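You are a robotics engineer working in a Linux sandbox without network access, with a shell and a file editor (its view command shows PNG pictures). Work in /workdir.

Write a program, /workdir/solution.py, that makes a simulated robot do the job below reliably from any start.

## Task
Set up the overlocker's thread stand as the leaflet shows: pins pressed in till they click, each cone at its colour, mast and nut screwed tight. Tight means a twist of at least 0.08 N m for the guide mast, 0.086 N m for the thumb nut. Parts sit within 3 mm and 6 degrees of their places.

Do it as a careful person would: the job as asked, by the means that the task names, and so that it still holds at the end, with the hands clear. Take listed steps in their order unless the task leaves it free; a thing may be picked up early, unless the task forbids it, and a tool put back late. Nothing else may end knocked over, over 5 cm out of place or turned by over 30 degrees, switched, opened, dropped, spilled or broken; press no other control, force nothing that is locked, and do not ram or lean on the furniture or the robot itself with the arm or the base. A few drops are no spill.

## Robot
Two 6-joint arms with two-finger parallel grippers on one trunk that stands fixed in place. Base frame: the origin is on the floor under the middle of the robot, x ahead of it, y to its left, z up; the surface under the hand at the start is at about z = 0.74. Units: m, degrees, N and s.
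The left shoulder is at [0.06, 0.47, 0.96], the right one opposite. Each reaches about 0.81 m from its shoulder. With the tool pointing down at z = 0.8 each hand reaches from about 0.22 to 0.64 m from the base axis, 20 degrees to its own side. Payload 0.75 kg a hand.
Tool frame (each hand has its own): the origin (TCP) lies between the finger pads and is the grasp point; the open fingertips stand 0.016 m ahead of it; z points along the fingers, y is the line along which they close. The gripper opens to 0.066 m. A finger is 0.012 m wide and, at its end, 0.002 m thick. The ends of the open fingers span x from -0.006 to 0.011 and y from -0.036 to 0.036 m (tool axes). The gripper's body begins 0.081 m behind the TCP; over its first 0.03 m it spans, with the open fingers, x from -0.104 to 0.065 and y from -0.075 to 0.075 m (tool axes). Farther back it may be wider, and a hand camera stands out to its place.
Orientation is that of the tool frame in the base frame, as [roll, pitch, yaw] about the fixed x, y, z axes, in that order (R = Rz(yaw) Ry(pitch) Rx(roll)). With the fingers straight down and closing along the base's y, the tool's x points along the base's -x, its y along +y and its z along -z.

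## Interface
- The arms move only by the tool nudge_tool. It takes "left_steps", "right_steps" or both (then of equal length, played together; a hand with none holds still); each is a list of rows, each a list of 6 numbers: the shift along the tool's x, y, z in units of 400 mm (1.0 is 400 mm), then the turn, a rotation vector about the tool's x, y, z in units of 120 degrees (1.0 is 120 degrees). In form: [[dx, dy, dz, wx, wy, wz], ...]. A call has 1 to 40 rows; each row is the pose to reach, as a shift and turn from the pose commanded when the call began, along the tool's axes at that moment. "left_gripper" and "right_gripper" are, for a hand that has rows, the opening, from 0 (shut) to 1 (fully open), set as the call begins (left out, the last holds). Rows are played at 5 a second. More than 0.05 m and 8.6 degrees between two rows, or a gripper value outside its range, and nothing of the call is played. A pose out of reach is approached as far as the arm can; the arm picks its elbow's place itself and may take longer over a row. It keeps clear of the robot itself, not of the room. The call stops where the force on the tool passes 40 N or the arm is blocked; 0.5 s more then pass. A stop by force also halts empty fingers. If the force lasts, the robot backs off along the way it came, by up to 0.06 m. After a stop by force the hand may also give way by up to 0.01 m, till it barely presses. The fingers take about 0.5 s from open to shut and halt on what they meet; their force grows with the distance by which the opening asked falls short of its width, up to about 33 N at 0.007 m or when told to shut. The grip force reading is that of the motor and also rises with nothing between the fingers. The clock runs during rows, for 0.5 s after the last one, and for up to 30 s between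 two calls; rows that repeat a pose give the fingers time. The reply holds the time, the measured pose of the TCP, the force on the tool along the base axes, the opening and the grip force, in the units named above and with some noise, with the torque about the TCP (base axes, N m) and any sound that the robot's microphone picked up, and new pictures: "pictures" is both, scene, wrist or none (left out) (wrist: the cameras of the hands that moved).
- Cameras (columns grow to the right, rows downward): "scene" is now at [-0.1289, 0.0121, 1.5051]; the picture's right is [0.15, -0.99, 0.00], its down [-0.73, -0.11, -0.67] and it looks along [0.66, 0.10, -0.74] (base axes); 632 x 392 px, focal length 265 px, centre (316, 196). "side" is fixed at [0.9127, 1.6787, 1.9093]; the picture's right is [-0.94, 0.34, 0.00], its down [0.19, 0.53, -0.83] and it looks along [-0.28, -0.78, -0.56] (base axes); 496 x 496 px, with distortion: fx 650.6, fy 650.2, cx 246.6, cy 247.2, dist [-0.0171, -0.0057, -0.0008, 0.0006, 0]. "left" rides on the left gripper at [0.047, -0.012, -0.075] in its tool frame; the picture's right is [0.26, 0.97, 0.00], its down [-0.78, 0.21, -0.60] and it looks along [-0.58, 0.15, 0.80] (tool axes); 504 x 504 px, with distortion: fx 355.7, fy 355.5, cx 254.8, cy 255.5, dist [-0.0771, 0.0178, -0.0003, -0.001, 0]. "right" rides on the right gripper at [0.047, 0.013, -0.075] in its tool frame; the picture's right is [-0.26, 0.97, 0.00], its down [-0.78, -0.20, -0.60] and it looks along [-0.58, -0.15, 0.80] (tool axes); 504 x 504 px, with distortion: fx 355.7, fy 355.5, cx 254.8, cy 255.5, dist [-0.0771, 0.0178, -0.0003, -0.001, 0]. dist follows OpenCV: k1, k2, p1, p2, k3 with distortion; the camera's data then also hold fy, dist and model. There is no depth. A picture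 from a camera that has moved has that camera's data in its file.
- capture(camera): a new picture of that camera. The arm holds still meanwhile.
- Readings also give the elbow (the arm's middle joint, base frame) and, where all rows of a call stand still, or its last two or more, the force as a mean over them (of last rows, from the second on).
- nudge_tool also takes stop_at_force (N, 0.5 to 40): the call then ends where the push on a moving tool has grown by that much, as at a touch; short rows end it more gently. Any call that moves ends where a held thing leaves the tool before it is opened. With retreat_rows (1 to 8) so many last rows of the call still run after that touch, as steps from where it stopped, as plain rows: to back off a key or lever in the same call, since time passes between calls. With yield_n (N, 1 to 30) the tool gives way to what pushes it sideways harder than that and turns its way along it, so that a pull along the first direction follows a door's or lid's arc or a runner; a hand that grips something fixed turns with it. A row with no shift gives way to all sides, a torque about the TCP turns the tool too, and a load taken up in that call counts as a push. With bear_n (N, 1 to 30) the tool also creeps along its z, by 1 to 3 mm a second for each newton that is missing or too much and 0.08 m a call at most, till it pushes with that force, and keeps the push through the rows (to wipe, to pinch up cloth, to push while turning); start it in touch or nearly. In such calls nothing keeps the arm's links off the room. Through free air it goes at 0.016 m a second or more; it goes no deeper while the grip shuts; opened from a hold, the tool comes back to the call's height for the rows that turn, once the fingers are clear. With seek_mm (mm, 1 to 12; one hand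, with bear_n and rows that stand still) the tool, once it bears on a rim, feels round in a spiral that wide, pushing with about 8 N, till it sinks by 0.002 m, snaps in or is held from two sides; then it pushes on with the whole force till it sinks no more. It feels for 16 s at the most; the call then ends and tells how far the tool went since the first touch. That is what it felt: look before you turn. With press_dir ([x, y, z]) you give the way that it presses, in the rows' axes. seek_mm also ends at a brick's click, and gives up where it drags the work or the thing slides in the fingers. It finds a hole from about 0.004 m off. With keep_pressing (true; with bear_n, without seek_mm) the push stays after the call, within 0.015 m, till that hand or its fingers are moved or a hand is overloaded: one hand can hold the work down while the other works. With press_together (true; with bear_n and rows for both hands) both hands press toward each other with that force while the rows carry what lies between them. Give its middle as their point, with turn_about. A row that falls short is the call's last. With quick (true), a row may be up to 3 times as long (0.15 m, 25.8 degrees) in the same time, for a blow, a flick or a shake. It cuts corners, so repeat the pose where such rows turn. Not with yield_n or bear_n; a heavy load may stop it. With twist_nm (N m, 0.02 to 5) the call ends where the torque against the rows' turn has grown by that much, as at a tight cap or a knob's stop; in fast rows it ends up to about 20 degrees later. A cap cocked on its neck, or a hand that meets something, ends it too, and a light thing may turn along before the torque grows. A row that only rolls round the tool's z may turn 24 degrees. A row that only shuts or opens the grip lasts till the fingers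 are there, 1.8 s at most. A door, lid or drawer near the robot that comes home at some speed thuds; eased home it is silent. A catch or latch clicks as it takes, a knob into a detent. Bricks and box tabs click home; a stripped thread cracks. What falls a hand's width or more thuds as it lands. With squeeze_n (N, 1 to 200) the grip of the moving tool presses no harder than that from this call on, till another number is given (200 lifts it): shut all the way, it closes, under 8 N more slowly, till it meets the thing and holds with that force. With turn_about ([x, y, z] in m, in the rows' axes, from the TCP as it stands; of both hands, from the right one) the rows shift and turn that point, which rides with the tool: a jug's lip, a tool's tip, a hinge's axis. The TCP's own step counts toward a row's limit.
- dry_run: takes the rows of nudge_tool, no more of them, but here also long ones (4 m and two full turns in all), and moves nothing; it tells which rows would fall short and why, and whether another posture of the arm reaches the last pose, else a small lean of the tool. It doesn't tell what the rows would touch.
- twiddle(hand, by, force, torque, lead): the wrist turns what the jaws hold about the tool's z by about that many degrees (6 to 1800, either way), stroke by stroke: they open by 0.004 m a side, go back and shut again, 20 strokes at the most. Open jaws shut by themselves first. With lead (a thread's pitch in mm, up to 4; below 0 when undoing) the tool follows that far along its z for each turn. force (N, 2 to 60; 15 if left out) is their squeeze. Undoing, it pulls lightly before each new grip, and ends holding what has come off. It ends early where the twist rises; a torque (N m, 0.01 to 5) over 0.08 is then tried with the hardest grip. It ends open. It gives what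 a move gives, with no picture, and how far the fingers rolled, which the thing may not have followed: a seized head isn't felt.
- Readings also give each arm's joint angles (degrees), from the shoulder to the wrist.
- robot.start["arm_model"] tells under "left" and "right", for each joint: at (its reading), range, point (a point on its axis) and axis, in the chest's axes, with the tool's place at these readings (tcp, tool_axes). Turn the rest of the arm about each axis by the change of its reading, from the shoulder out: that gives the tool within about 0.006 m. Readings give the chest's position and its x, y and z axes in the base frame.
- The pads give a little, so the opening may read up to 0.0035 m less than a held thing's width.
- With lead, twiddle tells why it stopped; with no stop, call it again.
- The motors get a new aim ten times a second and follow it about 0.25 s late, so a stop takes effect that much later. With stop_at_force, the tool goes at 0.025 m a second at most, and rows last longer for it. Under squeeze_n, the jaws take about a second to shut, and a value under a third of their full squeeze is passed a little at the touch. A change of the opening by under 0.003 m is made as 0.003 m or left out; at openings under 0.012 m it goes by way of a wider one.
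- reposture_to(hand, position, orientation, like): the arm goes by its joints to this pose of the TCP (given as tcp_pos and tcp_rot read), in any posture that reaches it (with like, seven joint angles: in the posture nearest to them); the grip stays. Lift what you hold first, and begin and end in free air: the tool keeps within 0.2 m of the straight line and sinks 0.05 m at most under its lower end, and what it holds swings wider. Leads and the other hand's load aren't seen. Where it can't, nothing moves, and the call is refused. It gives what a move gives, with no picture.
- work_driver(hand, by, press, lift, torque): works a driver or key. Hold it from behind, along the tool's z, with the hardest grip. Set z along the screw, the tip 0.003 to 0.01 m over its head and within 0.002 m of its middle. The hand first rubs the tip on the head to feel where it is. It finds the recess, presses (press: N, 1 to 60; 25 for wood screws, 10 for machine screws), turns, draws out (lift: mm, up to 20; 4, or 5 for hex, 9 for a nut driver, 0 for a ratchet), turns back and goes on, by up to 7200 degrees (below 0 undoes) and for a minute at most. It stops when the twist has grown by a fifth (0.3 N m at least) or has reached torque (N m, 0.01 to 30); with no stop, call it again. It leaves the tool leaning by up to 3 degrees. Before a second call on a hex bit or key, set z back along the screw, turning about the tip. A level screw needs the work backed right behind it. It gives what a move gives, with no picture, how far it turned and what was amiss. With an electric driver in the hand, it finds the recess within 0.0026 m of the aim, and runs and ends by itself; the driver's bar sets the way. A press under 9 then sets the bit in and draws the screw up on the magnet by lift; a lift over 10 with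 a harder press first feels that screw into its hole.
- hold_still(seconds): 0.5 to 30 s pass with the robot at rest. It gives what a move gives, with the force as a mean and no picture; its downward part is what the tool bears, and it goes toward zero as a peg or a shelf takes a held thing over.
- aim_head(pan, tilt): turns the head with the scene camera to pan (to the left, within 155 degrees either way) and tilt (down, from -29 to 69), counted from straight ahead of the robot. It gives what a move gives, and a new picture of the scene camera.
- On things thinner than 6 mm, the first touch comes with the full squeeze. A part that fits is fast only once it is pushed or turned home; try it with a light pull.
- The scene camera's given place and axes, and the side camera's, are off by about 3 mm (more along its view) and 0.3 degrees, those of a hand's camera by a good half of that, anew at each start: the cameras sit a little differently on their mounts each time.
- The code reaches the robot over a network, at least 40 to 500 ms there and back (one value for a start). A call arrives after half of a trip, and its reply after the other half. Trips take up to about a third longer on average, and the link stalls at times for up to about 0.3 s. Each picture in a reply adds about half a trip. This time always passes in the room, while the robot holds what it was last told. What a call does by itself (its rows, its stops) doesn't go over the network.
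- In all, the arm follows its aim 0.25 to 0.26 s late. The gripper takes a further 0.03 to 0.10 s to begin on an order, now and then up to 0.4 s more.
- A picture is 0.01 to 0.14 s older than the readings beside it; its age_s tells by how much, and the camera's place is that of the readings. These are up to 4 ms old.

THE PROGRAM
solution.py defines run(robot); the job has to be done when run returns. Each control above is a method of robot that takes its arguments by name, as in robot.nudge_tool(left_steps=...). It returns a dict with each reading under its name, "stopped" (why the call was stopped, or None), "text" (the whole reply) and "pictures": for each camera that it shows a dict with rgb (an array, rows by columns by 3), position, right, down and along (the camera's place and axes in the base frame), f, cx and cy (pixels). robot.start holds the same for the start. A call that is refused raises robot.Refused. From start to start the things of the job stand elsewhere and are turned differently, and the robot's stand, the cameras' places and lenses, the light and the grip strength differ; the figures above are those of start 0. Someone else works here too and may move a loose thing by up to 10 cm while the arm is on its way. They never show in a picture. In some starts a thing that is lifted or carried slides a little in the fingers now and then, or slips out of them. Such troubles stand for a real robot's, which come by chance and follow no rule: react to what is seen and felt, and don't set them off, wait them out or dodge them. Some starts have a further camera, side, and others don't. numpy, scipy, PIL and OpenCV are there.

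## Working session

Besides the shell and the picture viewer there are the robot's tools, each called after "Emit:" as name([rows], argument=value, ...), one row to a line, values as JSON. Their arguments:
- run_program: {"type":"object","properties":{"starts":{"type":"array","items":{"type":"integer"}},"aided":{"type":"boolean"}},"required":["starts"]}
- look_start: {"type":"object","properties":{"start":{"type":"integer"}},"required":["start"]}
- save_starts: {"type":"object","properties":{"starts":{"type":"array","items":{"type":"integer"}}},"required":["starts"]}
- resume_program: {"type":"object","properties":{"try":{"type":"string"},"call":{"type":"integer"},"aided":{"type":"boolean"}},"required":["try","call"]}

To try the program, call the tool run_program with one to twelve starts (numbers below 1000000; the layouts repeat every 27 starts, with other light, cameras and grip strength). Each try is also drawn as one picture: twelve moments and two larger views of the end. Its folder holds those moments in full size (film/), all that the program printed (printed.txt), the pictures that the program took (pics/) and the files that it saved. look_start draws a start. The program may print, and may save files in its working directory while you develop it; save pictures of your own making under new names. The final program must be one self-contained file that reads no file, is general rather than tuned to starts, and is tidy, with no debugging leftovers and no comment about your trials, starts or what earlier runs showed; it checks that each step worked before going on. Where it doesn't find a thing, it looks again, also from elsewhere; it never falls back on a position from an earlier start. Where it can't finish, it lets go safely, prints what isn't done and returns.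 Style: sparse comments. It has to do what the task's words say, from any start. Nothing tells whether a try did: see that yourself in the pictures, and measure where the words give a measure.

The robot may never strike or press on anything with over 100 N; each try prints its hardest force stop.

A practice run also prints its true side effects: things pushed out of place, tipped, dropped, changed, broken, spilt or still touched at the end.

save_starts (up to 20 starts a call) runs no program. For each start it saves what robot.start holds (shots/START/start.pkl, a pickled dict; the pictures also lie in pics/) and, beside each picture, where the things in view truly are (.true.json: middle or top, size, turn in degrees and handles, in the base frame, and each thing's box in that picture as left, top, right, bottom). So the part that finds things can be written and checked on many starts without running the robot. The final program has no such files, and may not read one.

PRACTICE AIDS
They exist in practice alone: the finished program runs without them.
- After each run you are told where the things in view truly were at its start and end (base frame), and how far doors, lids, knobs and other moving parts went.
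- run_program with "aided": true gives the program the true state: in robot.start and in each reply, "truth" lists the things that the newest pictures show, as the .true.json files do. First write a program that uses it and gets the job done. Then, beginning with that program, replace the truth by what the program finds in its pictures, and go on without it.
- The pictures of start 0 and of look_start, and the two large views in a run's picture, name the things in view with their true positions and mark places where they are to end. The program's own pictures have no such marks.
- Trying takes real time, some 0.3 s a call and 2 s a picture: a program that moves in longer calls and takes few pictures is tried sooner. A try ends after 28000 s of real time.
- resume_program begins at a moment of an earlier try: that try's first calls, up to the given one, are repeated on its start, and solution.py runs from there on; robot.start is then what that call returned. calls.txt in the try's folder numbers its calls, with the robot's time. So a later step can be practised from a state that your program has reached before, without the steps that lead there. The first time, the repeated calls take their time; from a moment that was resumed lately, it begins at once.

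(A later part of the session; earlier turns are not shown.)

View /workdir/v/a.png

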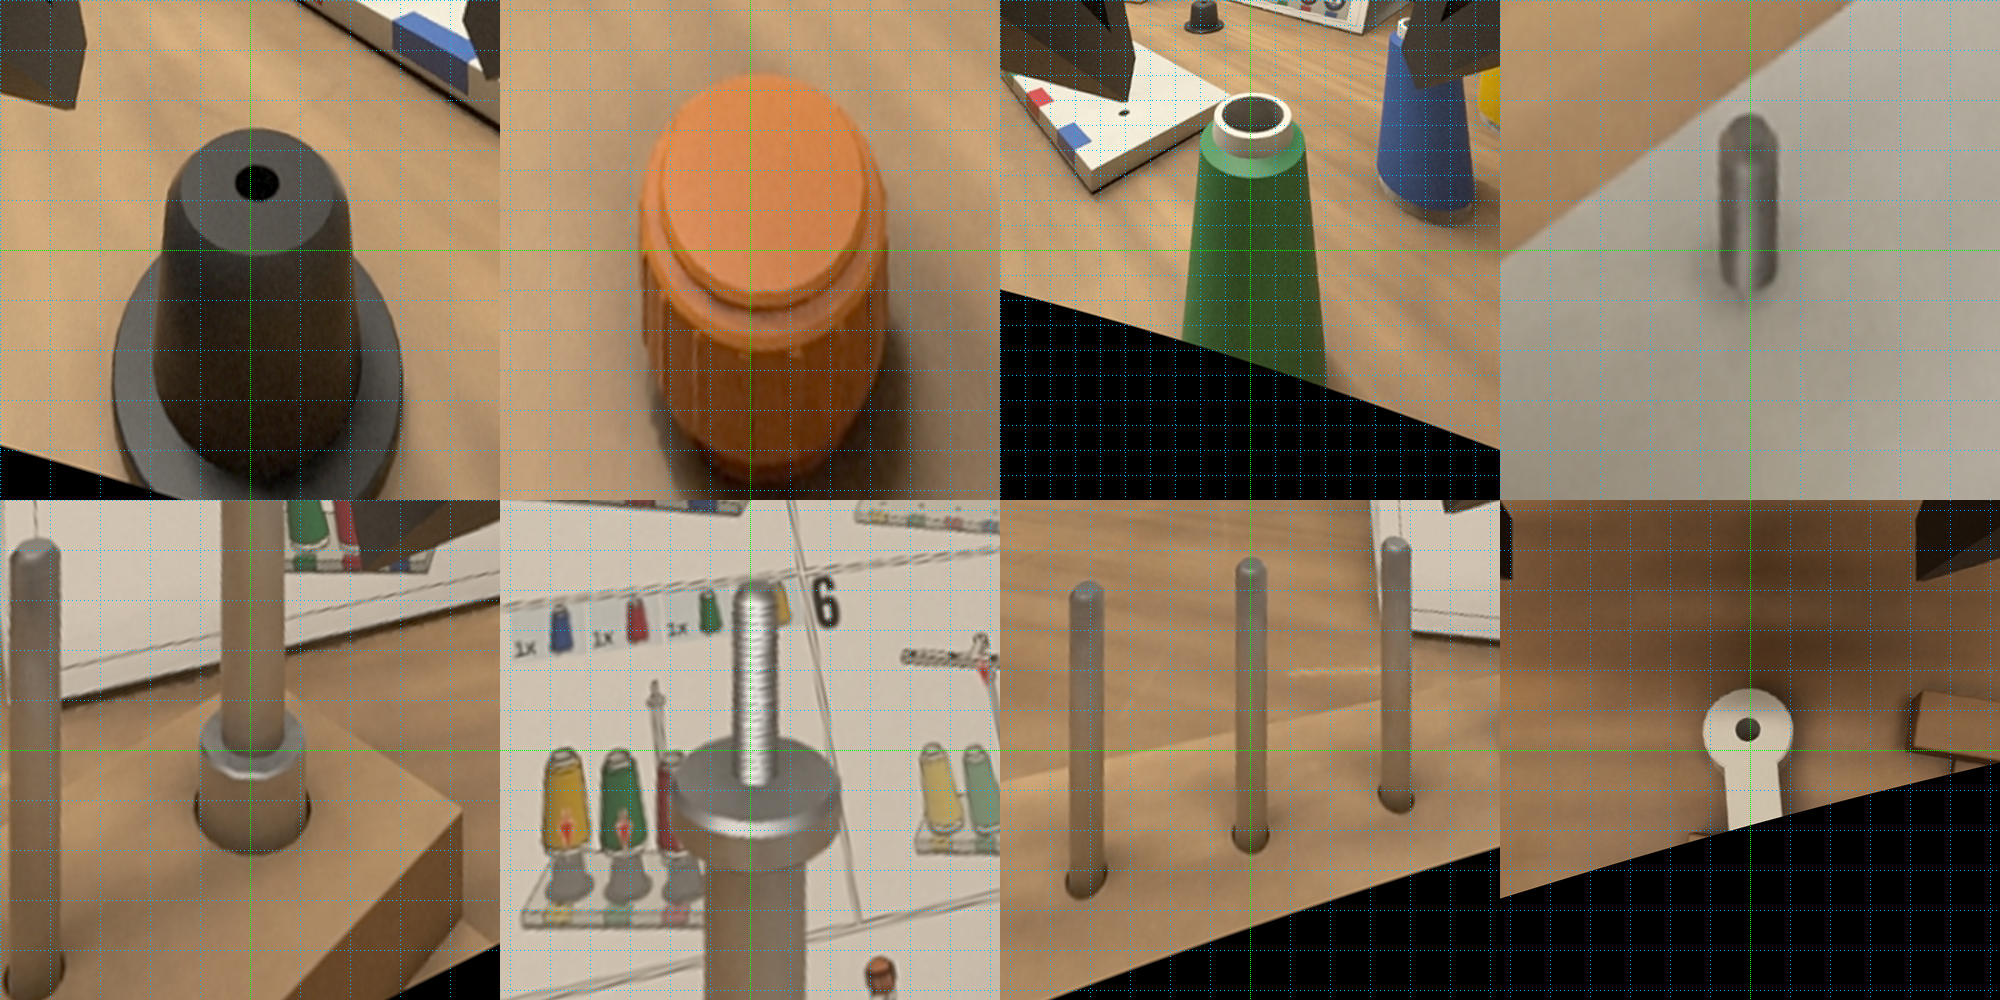

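```bash
cd /workdir; ls -la . src tools runs; wc -l src/*.py tools/*.py
```

```text
.:
total 72
drwxr-xr-x  9 agent agent  4096 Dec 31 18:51 .
drwxr-xr-x 22 root  root   4096 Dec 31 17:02 ..
-rwxr-xr-x  1 agent agent   193 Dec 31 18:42 build.sh
drwxr-xr-x  2 agent agent  4096 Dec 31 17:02 pics
drwxr-xr-x 11 agent agent  4096 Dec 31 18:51 runs
drwxr-xr-x 42 agent agent  4096 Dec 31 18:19 shots
-rw-r--r--  1 agent agent 28230 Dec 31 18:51 solution.py
drwxr-xr-x  2 agent agent  4096 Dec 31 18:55 src
drwxr-xr-x  3 agent agent  4096 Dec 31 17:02 start0
drwxr-xr-x  2 agent agent  4096 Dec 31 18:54 tools
drwxr-xr-x  2 agent agent  4096 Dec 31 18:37 v

runs:
total 44
drwxr-xr-x 11 agent agent 4096 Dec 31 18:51 .
drwxr-xr-x  9 agent agent 4096 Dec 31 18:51 ..
drwxr-xr-x  3 agent agent 4096 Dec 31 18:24 003_start3
drwxr-xr-x  4 agent agent 4096 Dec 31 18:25 004_start0
drwxr-xr-x  4 agent agent 4096 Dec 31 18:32 005_start0
drwxr-xr-x  4 agent agent 4096 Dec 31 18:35 006_start0
drwxr-xr-x  4 agent agent 4096 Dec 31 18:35 006_start12
drwxr-xr-x  4 agent agent 4096 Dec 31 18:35 006_start7
drwxr-xr-x  4 agent agent 4096 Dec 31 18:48 007_start0
drwxr-xr-x  4 agent agent 4096 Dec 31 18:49 008_start0
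drwxr-xr-x  4 agent agent 4096 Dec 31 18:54 009_start0

src:
total 44
drwxr-xr-x 2 agent agent 4096 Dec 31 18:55 .
drwxr-xr-x 9 agent agent 4096 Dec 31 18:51 ..
-rw-r--r-- 1 agent agent 2500 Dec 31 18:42 a_geom.py
-rw-r--r-- 1 agent agent 8224 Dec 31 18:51 b_arm.py
-rw-r--r-- 1 agent agent 6426 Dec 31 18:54 c_view.py
-rw-r--r-- 1 agent agent 2919 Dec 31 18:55 d_parts.py
-rw-r--r-- 1 agent agent 1233 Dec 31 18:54 dev.py
-rw-r--r-- 1 agent agent 3468 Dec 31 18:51 f_hands.py

tools:
total 68
drwxr-xr-x 2 agent agent 4096 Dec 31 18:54 .
drwxr-xr-x 9 agent agent 4096 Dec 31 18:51 ..
-rw-r--r-- 1 agent agent 1356 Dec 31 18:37 calib1.py
-rw-r--r-- 1 agent agent 2771 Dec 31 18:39 calib2.py
-rw-r--r-- 1 agent agent 1194 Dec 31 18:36 cam.py
-rw-r--r-- 1 agent agent 1796 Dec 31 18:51 devcal.py
-rw-r--r-- 1 agent agent  890 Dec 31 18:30 e2.py
-rw-r--r-- 1 agent agent 1272 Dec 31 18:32 e3.py
-rw-r--r-- 1 agent agent 2049 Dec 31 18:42 e4.py
-rw-r--r-- 1 agent agent  930 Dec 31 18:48 e5.py
-rw-r--r-- 1 agent agent 2244 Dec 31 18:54 e6.py
-rw-r--r-- 1 agent agent 1172 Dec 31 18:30 exp_base.py
-rw-r--r-- 1 agent agent 2586 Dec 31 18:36 fit0.py
-rw-r--r-- 1 agent agent 1695 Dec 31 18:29 kin.py
-rw-r--r-- 1 agent agent  896 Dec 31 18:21 mont.py
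-rw-r--r-- 1 agent agent 1705 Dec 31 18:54 off.py
-rw-r--r-- 1 agent agent  974 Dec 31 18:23 tab.py
  104 src/a_geom.py
  180 src/b_arm.py
  140 src/c_view.py
   67 src/d_parts.py
   29 src/dev.py
   80 src/f_hands.py
   24 tools/calib1.py
   51 tools/calib2.py
   23 tools/cam.py
   36 tools/devcal.py
   17 tools/e2.py
   28 tools/e3.py
   44 tools/e4.py
   24 tools/e5.py
   41 tools/e6.py
   27 tools/exp_base.py
   48 tools/fit0.py
   33 tools/kin.py
   14 tools/mont.py
   33 tools/off.py
   17 tools/tab.py
 1060 total
```

```bash
cd /workdir; cat src/a_geom.py src/b_arm.py
```

```text
"""Sets up an overlocker's thread stand in the leaflet's order, with two arms and their hand cameras."""
import cv2
import numpy as np
from scipy.spatial.transform import Rotation

TABLE = 0.74
UP = np.array([0.0, 0.0, 1.0])
RAD = np.pi / 180


class Trouble(Exception):
    """A step did not work."""


# ---------------------------------------------------------------- geometry

def rx(a):
    c, s = np.cos(a), np.sin(a)
    return np.array([[1, 0, 0], [0, c, -s], [0, s, c]])


def ry(a):
    c, s = np.cos(a), np.sin(a)
    return np.array([[c, 0, s], [0, 1, 0], [-s, 0, c]])


def rz(a):
    c, s = np.cos(a), np.sin(a)
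    return np.array([[c, -s, 0], [s, c, 0], [0, 0, 1]])


def turn(w):
    return cv2.Rodrigues(np.asarray(w, float))[0]


def turn_of(R):
    return Rotation.from_matrix(R).as_rotvec()


def cross(a, b):
    a, b = np.asarray(a), np.asarray(b)
    return a[..., [1, 2, 0]] * b[..., [2, 0, 1]] - a[..., [2, 0, 1]] * b[..., [1, 2, 0]]


def norm(v):
    return np.linalg.norm(v, axis=-1)


def unit(v):
    v = np.asarray(v, float)
    return v / (norm(v)[..., None] + 1e-12)


def wrap(a):
    return (a + np.pi) % (2 * np.pi) - np.pi


class Pose:
    def __init__(self, p=(0, 0, 0), R=None):
        self.p = np.array(p, float)
        self.R = np.eye(3) if R is None else R

    def __matmul__(self, other):
        return Pose(self.p + self.R @ other.p, self.R @ other.R)

    def __call__(self, points):
        return np.asarray(points, float) @ self.R.T + self.p

    def inv(self):
        return Pose(-self.R.T @ self.p, self.R.T)

    def moved(self, shift, w=None):
        return Pose(self.p + shift, self.R if w is None else turn(w) @ self.R)

    def to(self, other):
        """Shift and turn, in the outer axes, that lead to the other pose."""
        return np.r_[other.p - self.p, turn_of(other.R @ self.R.T)]

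    def toward(self, other, share):
        d = self.to(other) * share
        return self.moved(d[:3], d[3:])

    @property
    def axis(self):
        return self.R[:, 2]

    @property
    def yaw(self):
        return np.arctan2(self.R[1, 0], self.R[0, 0])

    @property
    def lean(self):
        return np.arccos(np.clip(self.R[2, 2], -1, 1))


def flat(x, y, yaw=0.0, z=TABLE):
    return Pose((x, y, z), rz(yaw))


def tool_axes(heading, tilt, roll=0.0):
    """Fingers down, raised by tilt toward the heading; at roll 0 the camera is on the lower side."""
    return rz(heading) @ ry(-tilt) @ np.diag([-1.0, 1.0, -1.0]) @ rz(roll)


# ---------------------------------------------------------------- arms

UPPER_ARM = np.array([0.05955, 0.0, 0.3])
FOREARM = 0.3
WRIST = 0.2
FLANGE = np.array([[0.0, 0, 1], [0, 1, 0], [-1, 0, 0]])
JOINT_LOW = np.array([-120, -70, 24, -150, -95, -170]) * RAD
JOINT_HIGH = np.array([120, 68, 160, 150, 118, 170]) * RAD
OPEN = 0.066
# Calibration of an arm: joint offsets, then shift and turn of the camera, then of the arm's foot.
CAL_SPREAD = np.r_[np.array([0.5, 0.5, 0.6, 1.8, 1.8, 1.8]) * RAD,
                   [0.002] * 3, [0.2 * RAD] * 3, [0.002] * 3, [0.3 * RAD] * 3]


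class Arm:
    """Kinematics of one arm. Joint angles are always as read; poses are true ones unless called read."""

    def __init__(self, name, start):
        self.name = name
        self.side = 1 if name == "left" else -1
        self.shoulder = np.array(start["arm_model"][name]["point"][1]) + start["chest position"]
        self.shoulder = self.shoulder.round(3)
        self.cal = np.zeros(18)
        self.read(start)
        self.aim = self.chain(self.q)[0]
        self.mount = self.aim.inv() @ camera_pose(start["pictures"][name])
        self.lag = np.array([[-0.15, -0.55, -0.4, -0.25, -0.15, -0.15], [0.2, 1.3, 0.45, 0.2, 0.25, 0.25]]) * RAD
        self.held = None

    def chain(self, q):
        """Nominal tool pose, and the joints' places and axes."""
        s = self.side
        R1 = rz(-s * q[0])
        R2 = R1 @ ry(q[1])
        R3 = R2 @ ry(q[2] - np.pi / 2)
        R4 = R3 @ rx(-s * q[3])
        R5 = R4 @ ry(q[4])
        R6 = R5 @ rx(-s * q[5])
        elbow = self.shoulder + R2 @ UPPER_ARM
        wrist = elbow + R3[:, 0] * FOREARM
        places = np.array([self.shoulder, self.shoulder, elbow, wrist, wrist, wrist])
        axes = np.array([-s * UP, R1[:, 1], R1[:, 1], -s * R3[:, 0], R4[:, 1], -s * R5[:, 0]])
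        return Pose(wrist + R6[:, 0] * WRIST, R6 @ FLANGE), places, axes

    def jacobian(self, q, point):
        _, places, axes = self.chain(q)
        return np.hstack([cross(axes, point - places), axes]).T

    def foot(self):
        return Pose(self.shoulder + self.cal[12:15], turn(self.cal[15:])) @ Pose(-self.shoulder)

    def pose(self, q=None):
        return self.foot() @ self.chain((self.q if q is None else q) + self.cal[:6])[0]

    def lens(self):
        return self.mount.moved(self.cal[6:9], self.cal[9:12])

    def camera(self, q=None):
        return self.pose(q) @ self.lens()

    def camera_jacobian(self, q):
        tool = self.pose(q)
        p = tool(self.lens().p)
        J = np.zeros((6, 18))
        J[:, :6] = self.jacobian(q + self.cal[:6], p)
        J[:3, 6:9] = J[3:, 9:12] = tool.R
        J[:3, 12:15] = J[3:, 15:] = np.eye(3)
        J[:3, 15:] = cross(np.eye(3), p - self.shoulder).T
        return J

    def solve(self, pose, near=None):
        """Joint angles that put the tool at the pose, or None."""
        pose = self.foot().inv() @ pose
        d = pose.p - pose.axis * WRIST - self.shoulder
        heading, out, far, upper = np.arctan2(d[1], d[0]), np.hypot(d[0], d[1]), norm(d), norm(UPPER_ARM)
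        c = (upper ** 2 + far ** 2 - FOREARM ** 2) / (2 * upper * far)
        if c >= 1:
            return None
        q1 = np.pi / 2 - np.arctan2(d[2], out) - np.arccos(c) - np.arctan2(UPPER_ARM[0], UPPER_ARM[2])
        elbow = ry(q1) @ UPPER_ARM
        dip = np.arctan2(elbow[2] - d[2], out - elbow[0])
        M = (rz(heading) @ ry(dip)).T @ pose.R @ FLANGE.T
        q3, q4, q5 = np.arctan2(M[1, 0], -M[2, 0]), np.arccos(np.clip(M[0, 0], -1, 1)), np.arctan2(M[0, 1], M[0, 2])
        s = self.side
        q = np.array([-s * heading, q1, dip + np.pi / 2 - q1, -s * q3, q4, -s * q5]) - self.cal[:6]
        if near is not None:
            q[[3, 5]] = near[[3, 5]] + wrap(q[[3, 5]] - near[[3, 5]])
        return q if (q > JOINT_LOW).all() and (q < JOINT_HIGH).all() else None

    def read(self, reply):
        """Takes in a reply; the rounded joint angles are sharpened with the tool's pose."""
        n = self.name
        q = np.delete(reply[n + "_joint angles"], 2) * RAD
        told = Pose(reply[n + "_tcp_pos"], Rotation.from_euler("xyz", reply[n + "_tcp_rot"], degrees=True).as_matrix())
        weight = np.r_[[3.5] * 3, [0.8] * 3]
        J = self.jacobian(q, told.p) * weight[:, None]
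        self.q = q + np.linalg.solve(J.T @ J + np.eye(6), J.T @ (self.chain(q)[0].to(told) * weight))
        self.opening = reply[n + "_opening"]
        self.force = np.array(reply[n + "_contact_force"])

    def heading(self, point):
        return np.arctan2(point[1] - self.shoulder[1], point[0] - self.shoulder[0])

    def aimed(self, point, heading, tilt, distance, roll=0.0, above=0.0):
        """Tool pose from which the camera sees the point at that distance, just clear of the fingertips."""
        R = tool_axes(heading, tilt, roll)
        sight = unit(np.array([0.0, 0.0, 0.016]) - self.mount.p + [0.03 + above, self.mount.p[1] * 0.6, 0])
        return Pose(point - R @ (self.mount.p + sight * distance), R)

    def line(self, goal, step=0.02, q=None):
        """Joint angles along a straight line to the goal, or None."""
        q = self.q if q is None else q
        start = self.pose(q)
        d = start.to(goal)
        n = int(max(norm(d[:3]) / step, norm(d[3:]) / (5 * RAD))) + 1
        path = []
        for k in range(1, n + 1):
            nxt = self.solve(start.toward(goal, k / n), q)
            if nxt is None or np.abs(nxt - q).max() > 25 * RAD:
                return None
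            path.append(q := nxt)
        return path

    def sweep(self, goal, q=None, step=0.035):
        """Joint angles along a straight line in joint space, easing in and out."""
        q = self.q if q is None else q
        places = np.array([self.chain(q + (goal - q) * k / 4)[0].p for k in range(5)])
        n = int(max(norm(np.diff(places, axis=0)).sum() / step, np.abs(goal - q).max() / (6.5 * RAD))) + 1
        if n > 2:
            share = np.cumsum(np.r_[0.5, np.ones(n - 1), 0.5]) / n
        else:
            share = np.arange(1, n + 1) / n
        return [q + (goal - q) * s for s in share]

    def lead(self, path, share=1.0):
        """Commands for a path: each joint is led by as much as its friction makes it trail."""
        middle = self.lag.mean(0)
        steps = np.diff(np.vstack([self.q, path]), axis=0)
        whole = np.abs(steps).sum(0) > 0.025 * RAD
        way = np.sign(steps) * whole
        for k in range(1, len(way)):
            way[k] = np.where(np.abs(steps[k]) < 1e-6, way[k - 1], way[k])
        return list(path - (middle - way * share * (self.lag[1] - middle))), way[-1]

    def learn(self, before, command, way, wanted):
        """Updates the friction's lag from where the joints came to rest."""
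        seen = self.q - command
        for j in np.flatnonzero(way):
            k = int(way[j] < 0)
            change = np.clip(seen[j] - self.lag[k, j], -1.5 * RAD, 1.5 * RAD)
            moved = (self.q[j] - before[j]) * way[j]
            if moved < 0.03 * RAD and abs(wanted[j]) < 1 * RAD:
                change = min(abs(change) + 0.06 * RAD, 0.4 * RAD) * -way[j]
            self.lag[k, j] += change
            if abs(wanted[j]) > 3 * RAD:
                self.lag[1 - k, j] += 0.3 * change
            width = np.clip(self.lag[1, j] - self.lag[0, j], 0.1 * RAD, (4 if j == 1 else 1.8) * RAD)
            self.lag[1 - k, j] = self.lag[k, j] + (width if k == 0 else -width)

    def rows(self, commands):
        """Rows for nudge_tool, with steps put in where two commands lie too far apart."""
        poses, last = [], self.aim
        for q in commands:
            pose = self.chain(q)[0]
            d = last.to(pose)
            n = int(max(norm(d[:3]) / 0.049, norm(d[3:]) / (8.4 * RAD))) + 1
            poses += [last.toward(pose, k / n) for k in range(1, n + 1)]
            last = pose
        return poses

    def steps(self, poses):
        rows = [self.aim.inv() @ pose for pose in poses]
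        return [np.r_[r.p / 0.4, turn_of(r.R) / (120 * RAD)].tolist() for r in rows]


def camera_pose(picture):
    u, _, v = np.linalg.svd(np.array([picture["right"], picture["down"], picture["along"]]).T)
    return Pose(picture["position"], u @ v)
```

```bash
cd /workdir; cat src/c_view.py src/d_parts.py src/f_hands.py
```

```text
# ---------------------------------------------------------------- pictures

class View:
    """A picture, with the pose of its camera worked out from the arm's current calibration."""

    def __init__(self, picture, arm=None):
        self.rgb = picture["rgb"]
        self.K = np.array([[picture["f"], 0, picture["cx"]], [0, picture.get("fy", picture["f"]), picture["cy"]], [0, 0, 1]])
        self.dist = np.array(picture.get("dist", np.zeros(5)), float)
        self.arm = arm
        self.pose = camera_pose(picture)
        self.maps = {}
        if arm:
            self.q, self.opening = arm.q.copy(), arm.opening
            self.update()

    def update(self):
        self.pose = self.arm.camera(self.q)

    def project(self, points):
        c = (np.asarray(points, float) - self.pose.p) @ self.pose.R
        xy = np.clip(c[..., :2] / np.maximum(c[..., 2:], 1e-3), -1.5, 1.5)
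        x, y = xy[..., 0], xy[..., 1]
        r2 = x * x + y * y
        k1, k2, p1, p2, k3 = self.dist
        g = 1 + r2 * (k1 + r2 * (k2 + r2 * k3))
        u = x * g + 2 * p1 * x * y + p2 * (r2 + 2 * x * x)
        v = y * g + p1 * (r2 + 2 * y * y) + 2 * p2 * x * y
        return np.stack([self.K[0, 0] * u + self.K[0, 2], self.K[1, 1] * v + self.K[1, 2]], -1)

    def rays(self, pixels):
        pixels = np.asarray(pixels, float)
        xy = cv2.undistortPoints(pixels.reshape(-1, 1, 2), self.K, self.dist).reshape(pixels.shape)
        return unit(np.concatenate([xy, np.ones_like(xy[..., :1])], -1) @ self.pose.R.T)

    def on_level(self, pixels, z):
        d = self.rays(pixels)
        return self.pose.p + d * ((z - self.pose.p[2]) / np.minimum(d[..., 2], -1e-3))[..., None]

    def map(self, kind):
        if kind not in self.maps:
            self.maps[kind] = np.ascontiguousarray(MAPS[kind](self), np.float32)
        return self.maps[kind]

    def sample(self, kind, pixels):
        grid = pixels.reshape(-1, 2).astype(np.float32)
        n = len(grid)
        grid = np.resize(grid, (n // 1024 + 1, 1024, 2))
        image = self.map(kind)
        out = cv2.remap(image, grid, None, cv2.INTER_LINEAR, borderValue=0)
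        return out.reshape(grid.shape[0] * 1024, -1)[:n].reshape(pixels.shape[:-1] + image.shape[2:])


def free_map(view):
    """1 where the picture is not covered by the hand's own fingers."""
    free = np.ones(view.rgb.shape[:2], np.uint8)
    free[[0, 1, -2, -1]] = free[:, [0, 1, -2, -1]] = 0
    return free


MAPS = {
    "free": free_map,
    "rgb": lambda v: cv2.GaussianBlur(v.rgb.astype(np.float32), (0, 0), 0.6),
    "white": lambda v: v.map("rgb").min(2),
}


def segment(a, b, n):
    """Points and tangents of an edge. Seen from the camera, the thing lies to the tangent's left."""
    a, b = np.array(a, float), np.array(b, float)
    return np.hstack([a + ((np.arange(n) + 0.5) / n)[:, None] * (b - a), np.tile(unit(b - a), (n, 1))])


def circle(centre, radius, n, way=1):
    a = (np.arange(n) + 0.5) * 2 * np.pi / n
    out = np.c_[np.cos(a), np.sin(a), np.zeros(n)]
    return np.hstack([centre + radius * out, way * cross(UP, out)])


def find_edges(view, kind, pose, edges, reach):
    """Looks across each edge of a model for the step in the map: pixels, inward normals, strengths."""
    points = pose(edges[:, :3])
    u = view.project(points)
    t = unit(view.project(points + edges[:, 3:] @ pose.R.T * 1e-4) - u)
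    n = np.c_[t[:, 1], -t[:, 0]]
    s = np.arange(-reach - 1, reach + 1.1, 0.5)
    line = u[:, None] + s[:, None] * n[:, None]
    level = sum(view.sample(kind, line + k * t[:, None]) for k in (-1, 0, 1)) / 3
    free = view.sample("free", line) > 0.99
    step, s = level[:, 4:] - level[:, :-4], s[2:-2]
    step = (norm(step) if step.ndim == 3 else step) * (free[:, 4:] & free[:, :-4])
    peak = (step[:, 1:-1] >= step[:, :-2]) & (step[:, 1:-1] > step[:, 2:]) & (step[:, :-2] * step[:, 2:] != 0)
    k = np.argmax(peak * step[:, 1:-1] * np.exp(-0.8 * (s[1:-1] / reach) ** 2), 1) + 1
    i = np.arange(len(k))
    a, b, c = step[i, k - 1], step[i, k], step[i, k + 1]
    offset = s[k] + 0.5 * np.clip(0.5 * (a - c) / np.minimum(a - 2 * b + c, -1e-6), -1, 1)
    ground = level[i, k + 2]
    ground = (norm(ground) if ground.ndim == 2 else np.abs(ground)) + 15
    return u + n * offset[:, None], n, np.maximum(b, 0) * peak[i, k - 1] / ground, free[:, len(s) // 2 + 2]


class Fit:
    """Fits a thing's pose to the edges in some views. Spread is the prior's, in shift and turn."""

    def __init__(self, model, views, pose, spread, reaches=(8, 4, 2.5), faint=0.06):
        prior, spread = pose, np.maximum(spread, 1e-6)
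        for reach in reaches:
            found = []
            for view in views:
                for kind, edges in model(pose.inv()(view.pose.p)):
                    pixels, normals, strength, shown = find_edges(view, kind, pose, edges, reach)
                    found.append((view, edges[shown, :3], pixels[shown], normals[shown], strength[shown]))
            trust = np.concatenate([np.clip(f[4] / faint - 1, 0, 1) for f in found])
            for scale in (reach / 2, reach / 3, reach / 4, reach / 5):
                miss, J = self.misses(found, pose)
                scale = max(scale, 0.6)
                w = trust / (1 + (miss / scale) ** 2) ** 2
                self.info = J.T @ (J * w[:, None])
                pull = (2 * scale / spread) ** 2
                d = np.linalg.solve(self.info + np.diag(pull), pull * pose.to(prior) - J.T @ (w * miss))
                pose = pose.moved(d[:3], d[3:])
        miss = self.misses(found, pose)[0]
        good = (np.abs(miss) < 1) & (trust > 0.3)
        self.pose, self.count, self.share = pose, int(good.sum()), good.sum() / max(len(good), 1)
        self.rms = np.sqrt((miss[good] ** 2).sum() / max(self.count, 1))
        self.doubt = np.sqrt(np.diag(np.linalg.inv(self.info + np.diag(1 / spread ** 2))))

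    @staticmethod
    def misses(found, pose):
        misses, rows = [], []
        for view, local, pixels, normals, _ in found:
            points = pose(local)
            u = view.project(points[None] + np.vstack([np.zeros(3), np.eye(3) * 1e-5])[:, None])
            along = (u * normals).sum(-1)
            slope = (along[1:] - along[0]).T / 1e-5
            misses.append(along[0] - (pixels * normals).sum(-1))
            rows.append(np.hstack([slope, cross(points - pose.p, slope)]))
        return np.concatenate(misses), np.vstack(rows)


# ---------------------------------------------------------------- the parts, each with its origin under its middle

COLOURS = ("yellow", "green", "red", "blue")
BASE_TOP = 0.018
HOLES = np.array([[x, -0.016, BASE_TOP] for x in (-0.108, -0.036, 0.036, 0.108)])
STUD = np.array([0.0, 0.042, BASE_TOP])


def base_edges(inner):
    z = BASE_TOP
    edges = [segment((0.15, -0.06, z), (0.15, 0.06, z), 24), segment((0.15, 0.06, z), (-0.15, 0.06, z), 56),
             segment((-0.15, 0.06, z), (-0.15, -0.06, z), 24)]
    for a, b in np.r_[-0.15, np.c_[HOLES[:, 0] - 0.016, HOLES[:, 0] + 0.016].ravel(), 0.15].reshape(-1, 2):
        edges.append(segment((a + 0.002, -0.06, z), (b - 0.002, -0.06, z), 7))
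    for hole in HOLES if inner else ():
        a, b = hole[0] - 0.016, hole[0] + 0.016
        edges += [circle(hole, 0.0043, 14, -1), segment((a, -0.059, z), (a, -0.049, z), 4),
                  segment((a + 0.001, -0.048, z), (b - 0.001, -0.048, z), 8), segment((b, -0.049, z), (b, -0.059, z), 4)]
    return np.vstack(edges)


BASE_RIM, BASE_EDGES = base_edges(False), base_edges(True)


def base_rim(eye):
    return [("white", BASE_RIM)]


def base_model(eye):
    return [("white", BASE_EDGES)]


def fit_base_freely(view, guess):
    """The base's pose in all six directions, as an uncalibrated camera sees it."""
    spread = np.r_[[0.03] * 3, [0.06] * 3]
    rough = Fit(base_rim, [view], guess, spread, (30, 20, 12, 8))
    return Fit(base_model, [view], rough.pose, spread, (8, 5, 3, 2.5))


def calibrate(arms, sightings, bases):
    """Fits both arms' errors and the base's places to sightings (view, place, base in the camera, information)."""
    prior = 1 / np.r_[CAL_SPREAD, CAL_SPREAD, [0.05, 0.05, 0.3] * len(bases)] ** 2
    floor = np.diag(np.r_[[0.0002] * 3, [0.04 * RAD] * 3] ** 2)
    for round_ in range(8):
        state = np.r_[arms[0].cal, arms[1].cal, np.zeros(3 * len(bases))]
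        H, g, misses = np.diag(prior), -prior * state, []
        for view, place, relative, info in sightings:
            view.update()
            seen = view.pose @ relative
            Jc = view.arm.camera_jacobian(view.q)
            Jc[:3] += cross(Jc[3:].T, seen.p - view.pose.p).T
            J = np.zeros((6, len(prior)))
            k = 18 * arms.index(view.arm)
            J[:, k:k + 18] = Jc
            J[[0, 1, 5], 36 + 3 * place + np.arange(3)] = -1
            miss = seen.to(bases[place])
            W = np.linalg.inv(0.3 ** 2 * np.linalg.inv(info + np.eye(6)) + floor)
            misses.append(miss @ W @ miss / 6)
            W /= 1 + (misses[-1] / 4 if round_ > 2 else 0)
            H += J.T @ W @ J
            g += J.T @ W @ miss
        d = np.linalg.solve(H, g)
        arms[0].cal, arms[1].cal = arms[0].cal + d[:18], arms[1].cal + d[18:36]
        bases = [b.moved(np.r_[e[:2], 0], UP * e[2]) for b, e in zip(bases, d[36:].reshape(-1, 3))]
    return bases, np.array(misses)


# ---------------------------------------------------------------- moving

class Hands:
    """Plays motions and keeps the arms' state up to date."""

    def __init__(self, robot):
        self.robot = robot
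        self.left, self.right = self.arms = [Arm(name, robot.start) for name in ("left", "right")]
        self.reply = robot.start

    def other(self, arm):
        return self.left if arm is self.right else self.right

    def take(self, reply):
        self.reply = reply
        for arm in self.arms:
            arm.read(reply)
        return reply

    def play(self, commands, **options):
        """Sends joint commands, a list for each arm. Returns why it stopped early, or None."""
        poses = {arm: arm.rows(c) for arm, c in commands.items()}
        n = max(map(len, poses.values()))
        poses = {arm: p + p[-1:] * (n - len(p)) for arm, p in poses.items()}
        for k in range(0, n, 40):
            steps = {arm.name + "_steps": arm.steps(p[k:k + 40]) for arm, p in poses.items()}
            reply = self.take(self.robot.nudge_tool(**steps, **options))
            for arm, p in poses.items():
                arm.aim = p[k:k + 40][-1]
                if reply["stopped"] or np.abs(arm.aim.to(arm.chain(arm.q)[0]))[:3].max() > 0.045:
                    self.lose_aim(arm)
            if reply["stopped"]:
                return reply["stopped"]
        return None

    @staticmethod
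    def lose_aim(arm):
        arm.aim = arm.chain(arm.q - arm.lag.mean(0))[0]

    def follow(self, paths, learn=True, **options):
        """Runs joint paths with friction allowed for, and then lets the joints rest."""
        commands, notes = {}, []
        for arm, path in paths.items():
            led, way = arm.lead(path)
            commands[arm] = led + [led[-1]] * 3 + [path[-1] - arm.lag.mean(0)]
            notes.append((arm, arm.q, led[-1], way, path[-1] - arm.q))
        stopped = self.play(commands, **options)
        if learn and not stopped:
            for arm, *note in notes:
                arm.learn(*note)
        return stopped

    def settle(self, arm, goal, within=0.0005, tries=6, point=(0, 0, 0)):
        """Brings a point of the tool to where it is at the goal pose. Returns what is left."""
        for k in range(tries + 1):
            now = arm.pose()
            miss = norm(now(point) - goal(point))
            if k == tries or miss < within and norm(now.to(goal)[3:]) < 0.7 * RAD:
                return miss
            q = arm.solve(goal, arm.q)
            if q is None:
                raise Trouble("a place is out of reach")
            self.follow({arm: [q]})

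    def grip(self, arm, width, wait=4, **options):
        poses = [arm.aim] * wait
        self.take(self.robot.nudge_tool(**{arm.name + "_steps": arm.steps(poses),
                                           arm.name + "_gripper": float(np.clip(width / OPEN, 0, 1))}, **options))

    def look(self, arm):
        return View(self.robot.capture(camera=arm.name)["pictures"][arm.name], arm)

    def regain_aim(self, arm, q):
        """Goes to the joint angles by an absolute command, so that the commanded pose is known again."""
        pose = arm.chain(q)[0]
        self.take(self.robot.reposture_to(hand=arm.name, position=pose.p.tolist(), like=np.insert(q / RAD, 2, 0).tolist(),
                                          orientation=Rotation.from_matrix(pose.R).as_euler("xyz", degrees=True).tolist()))
        arm.aim = pose
```

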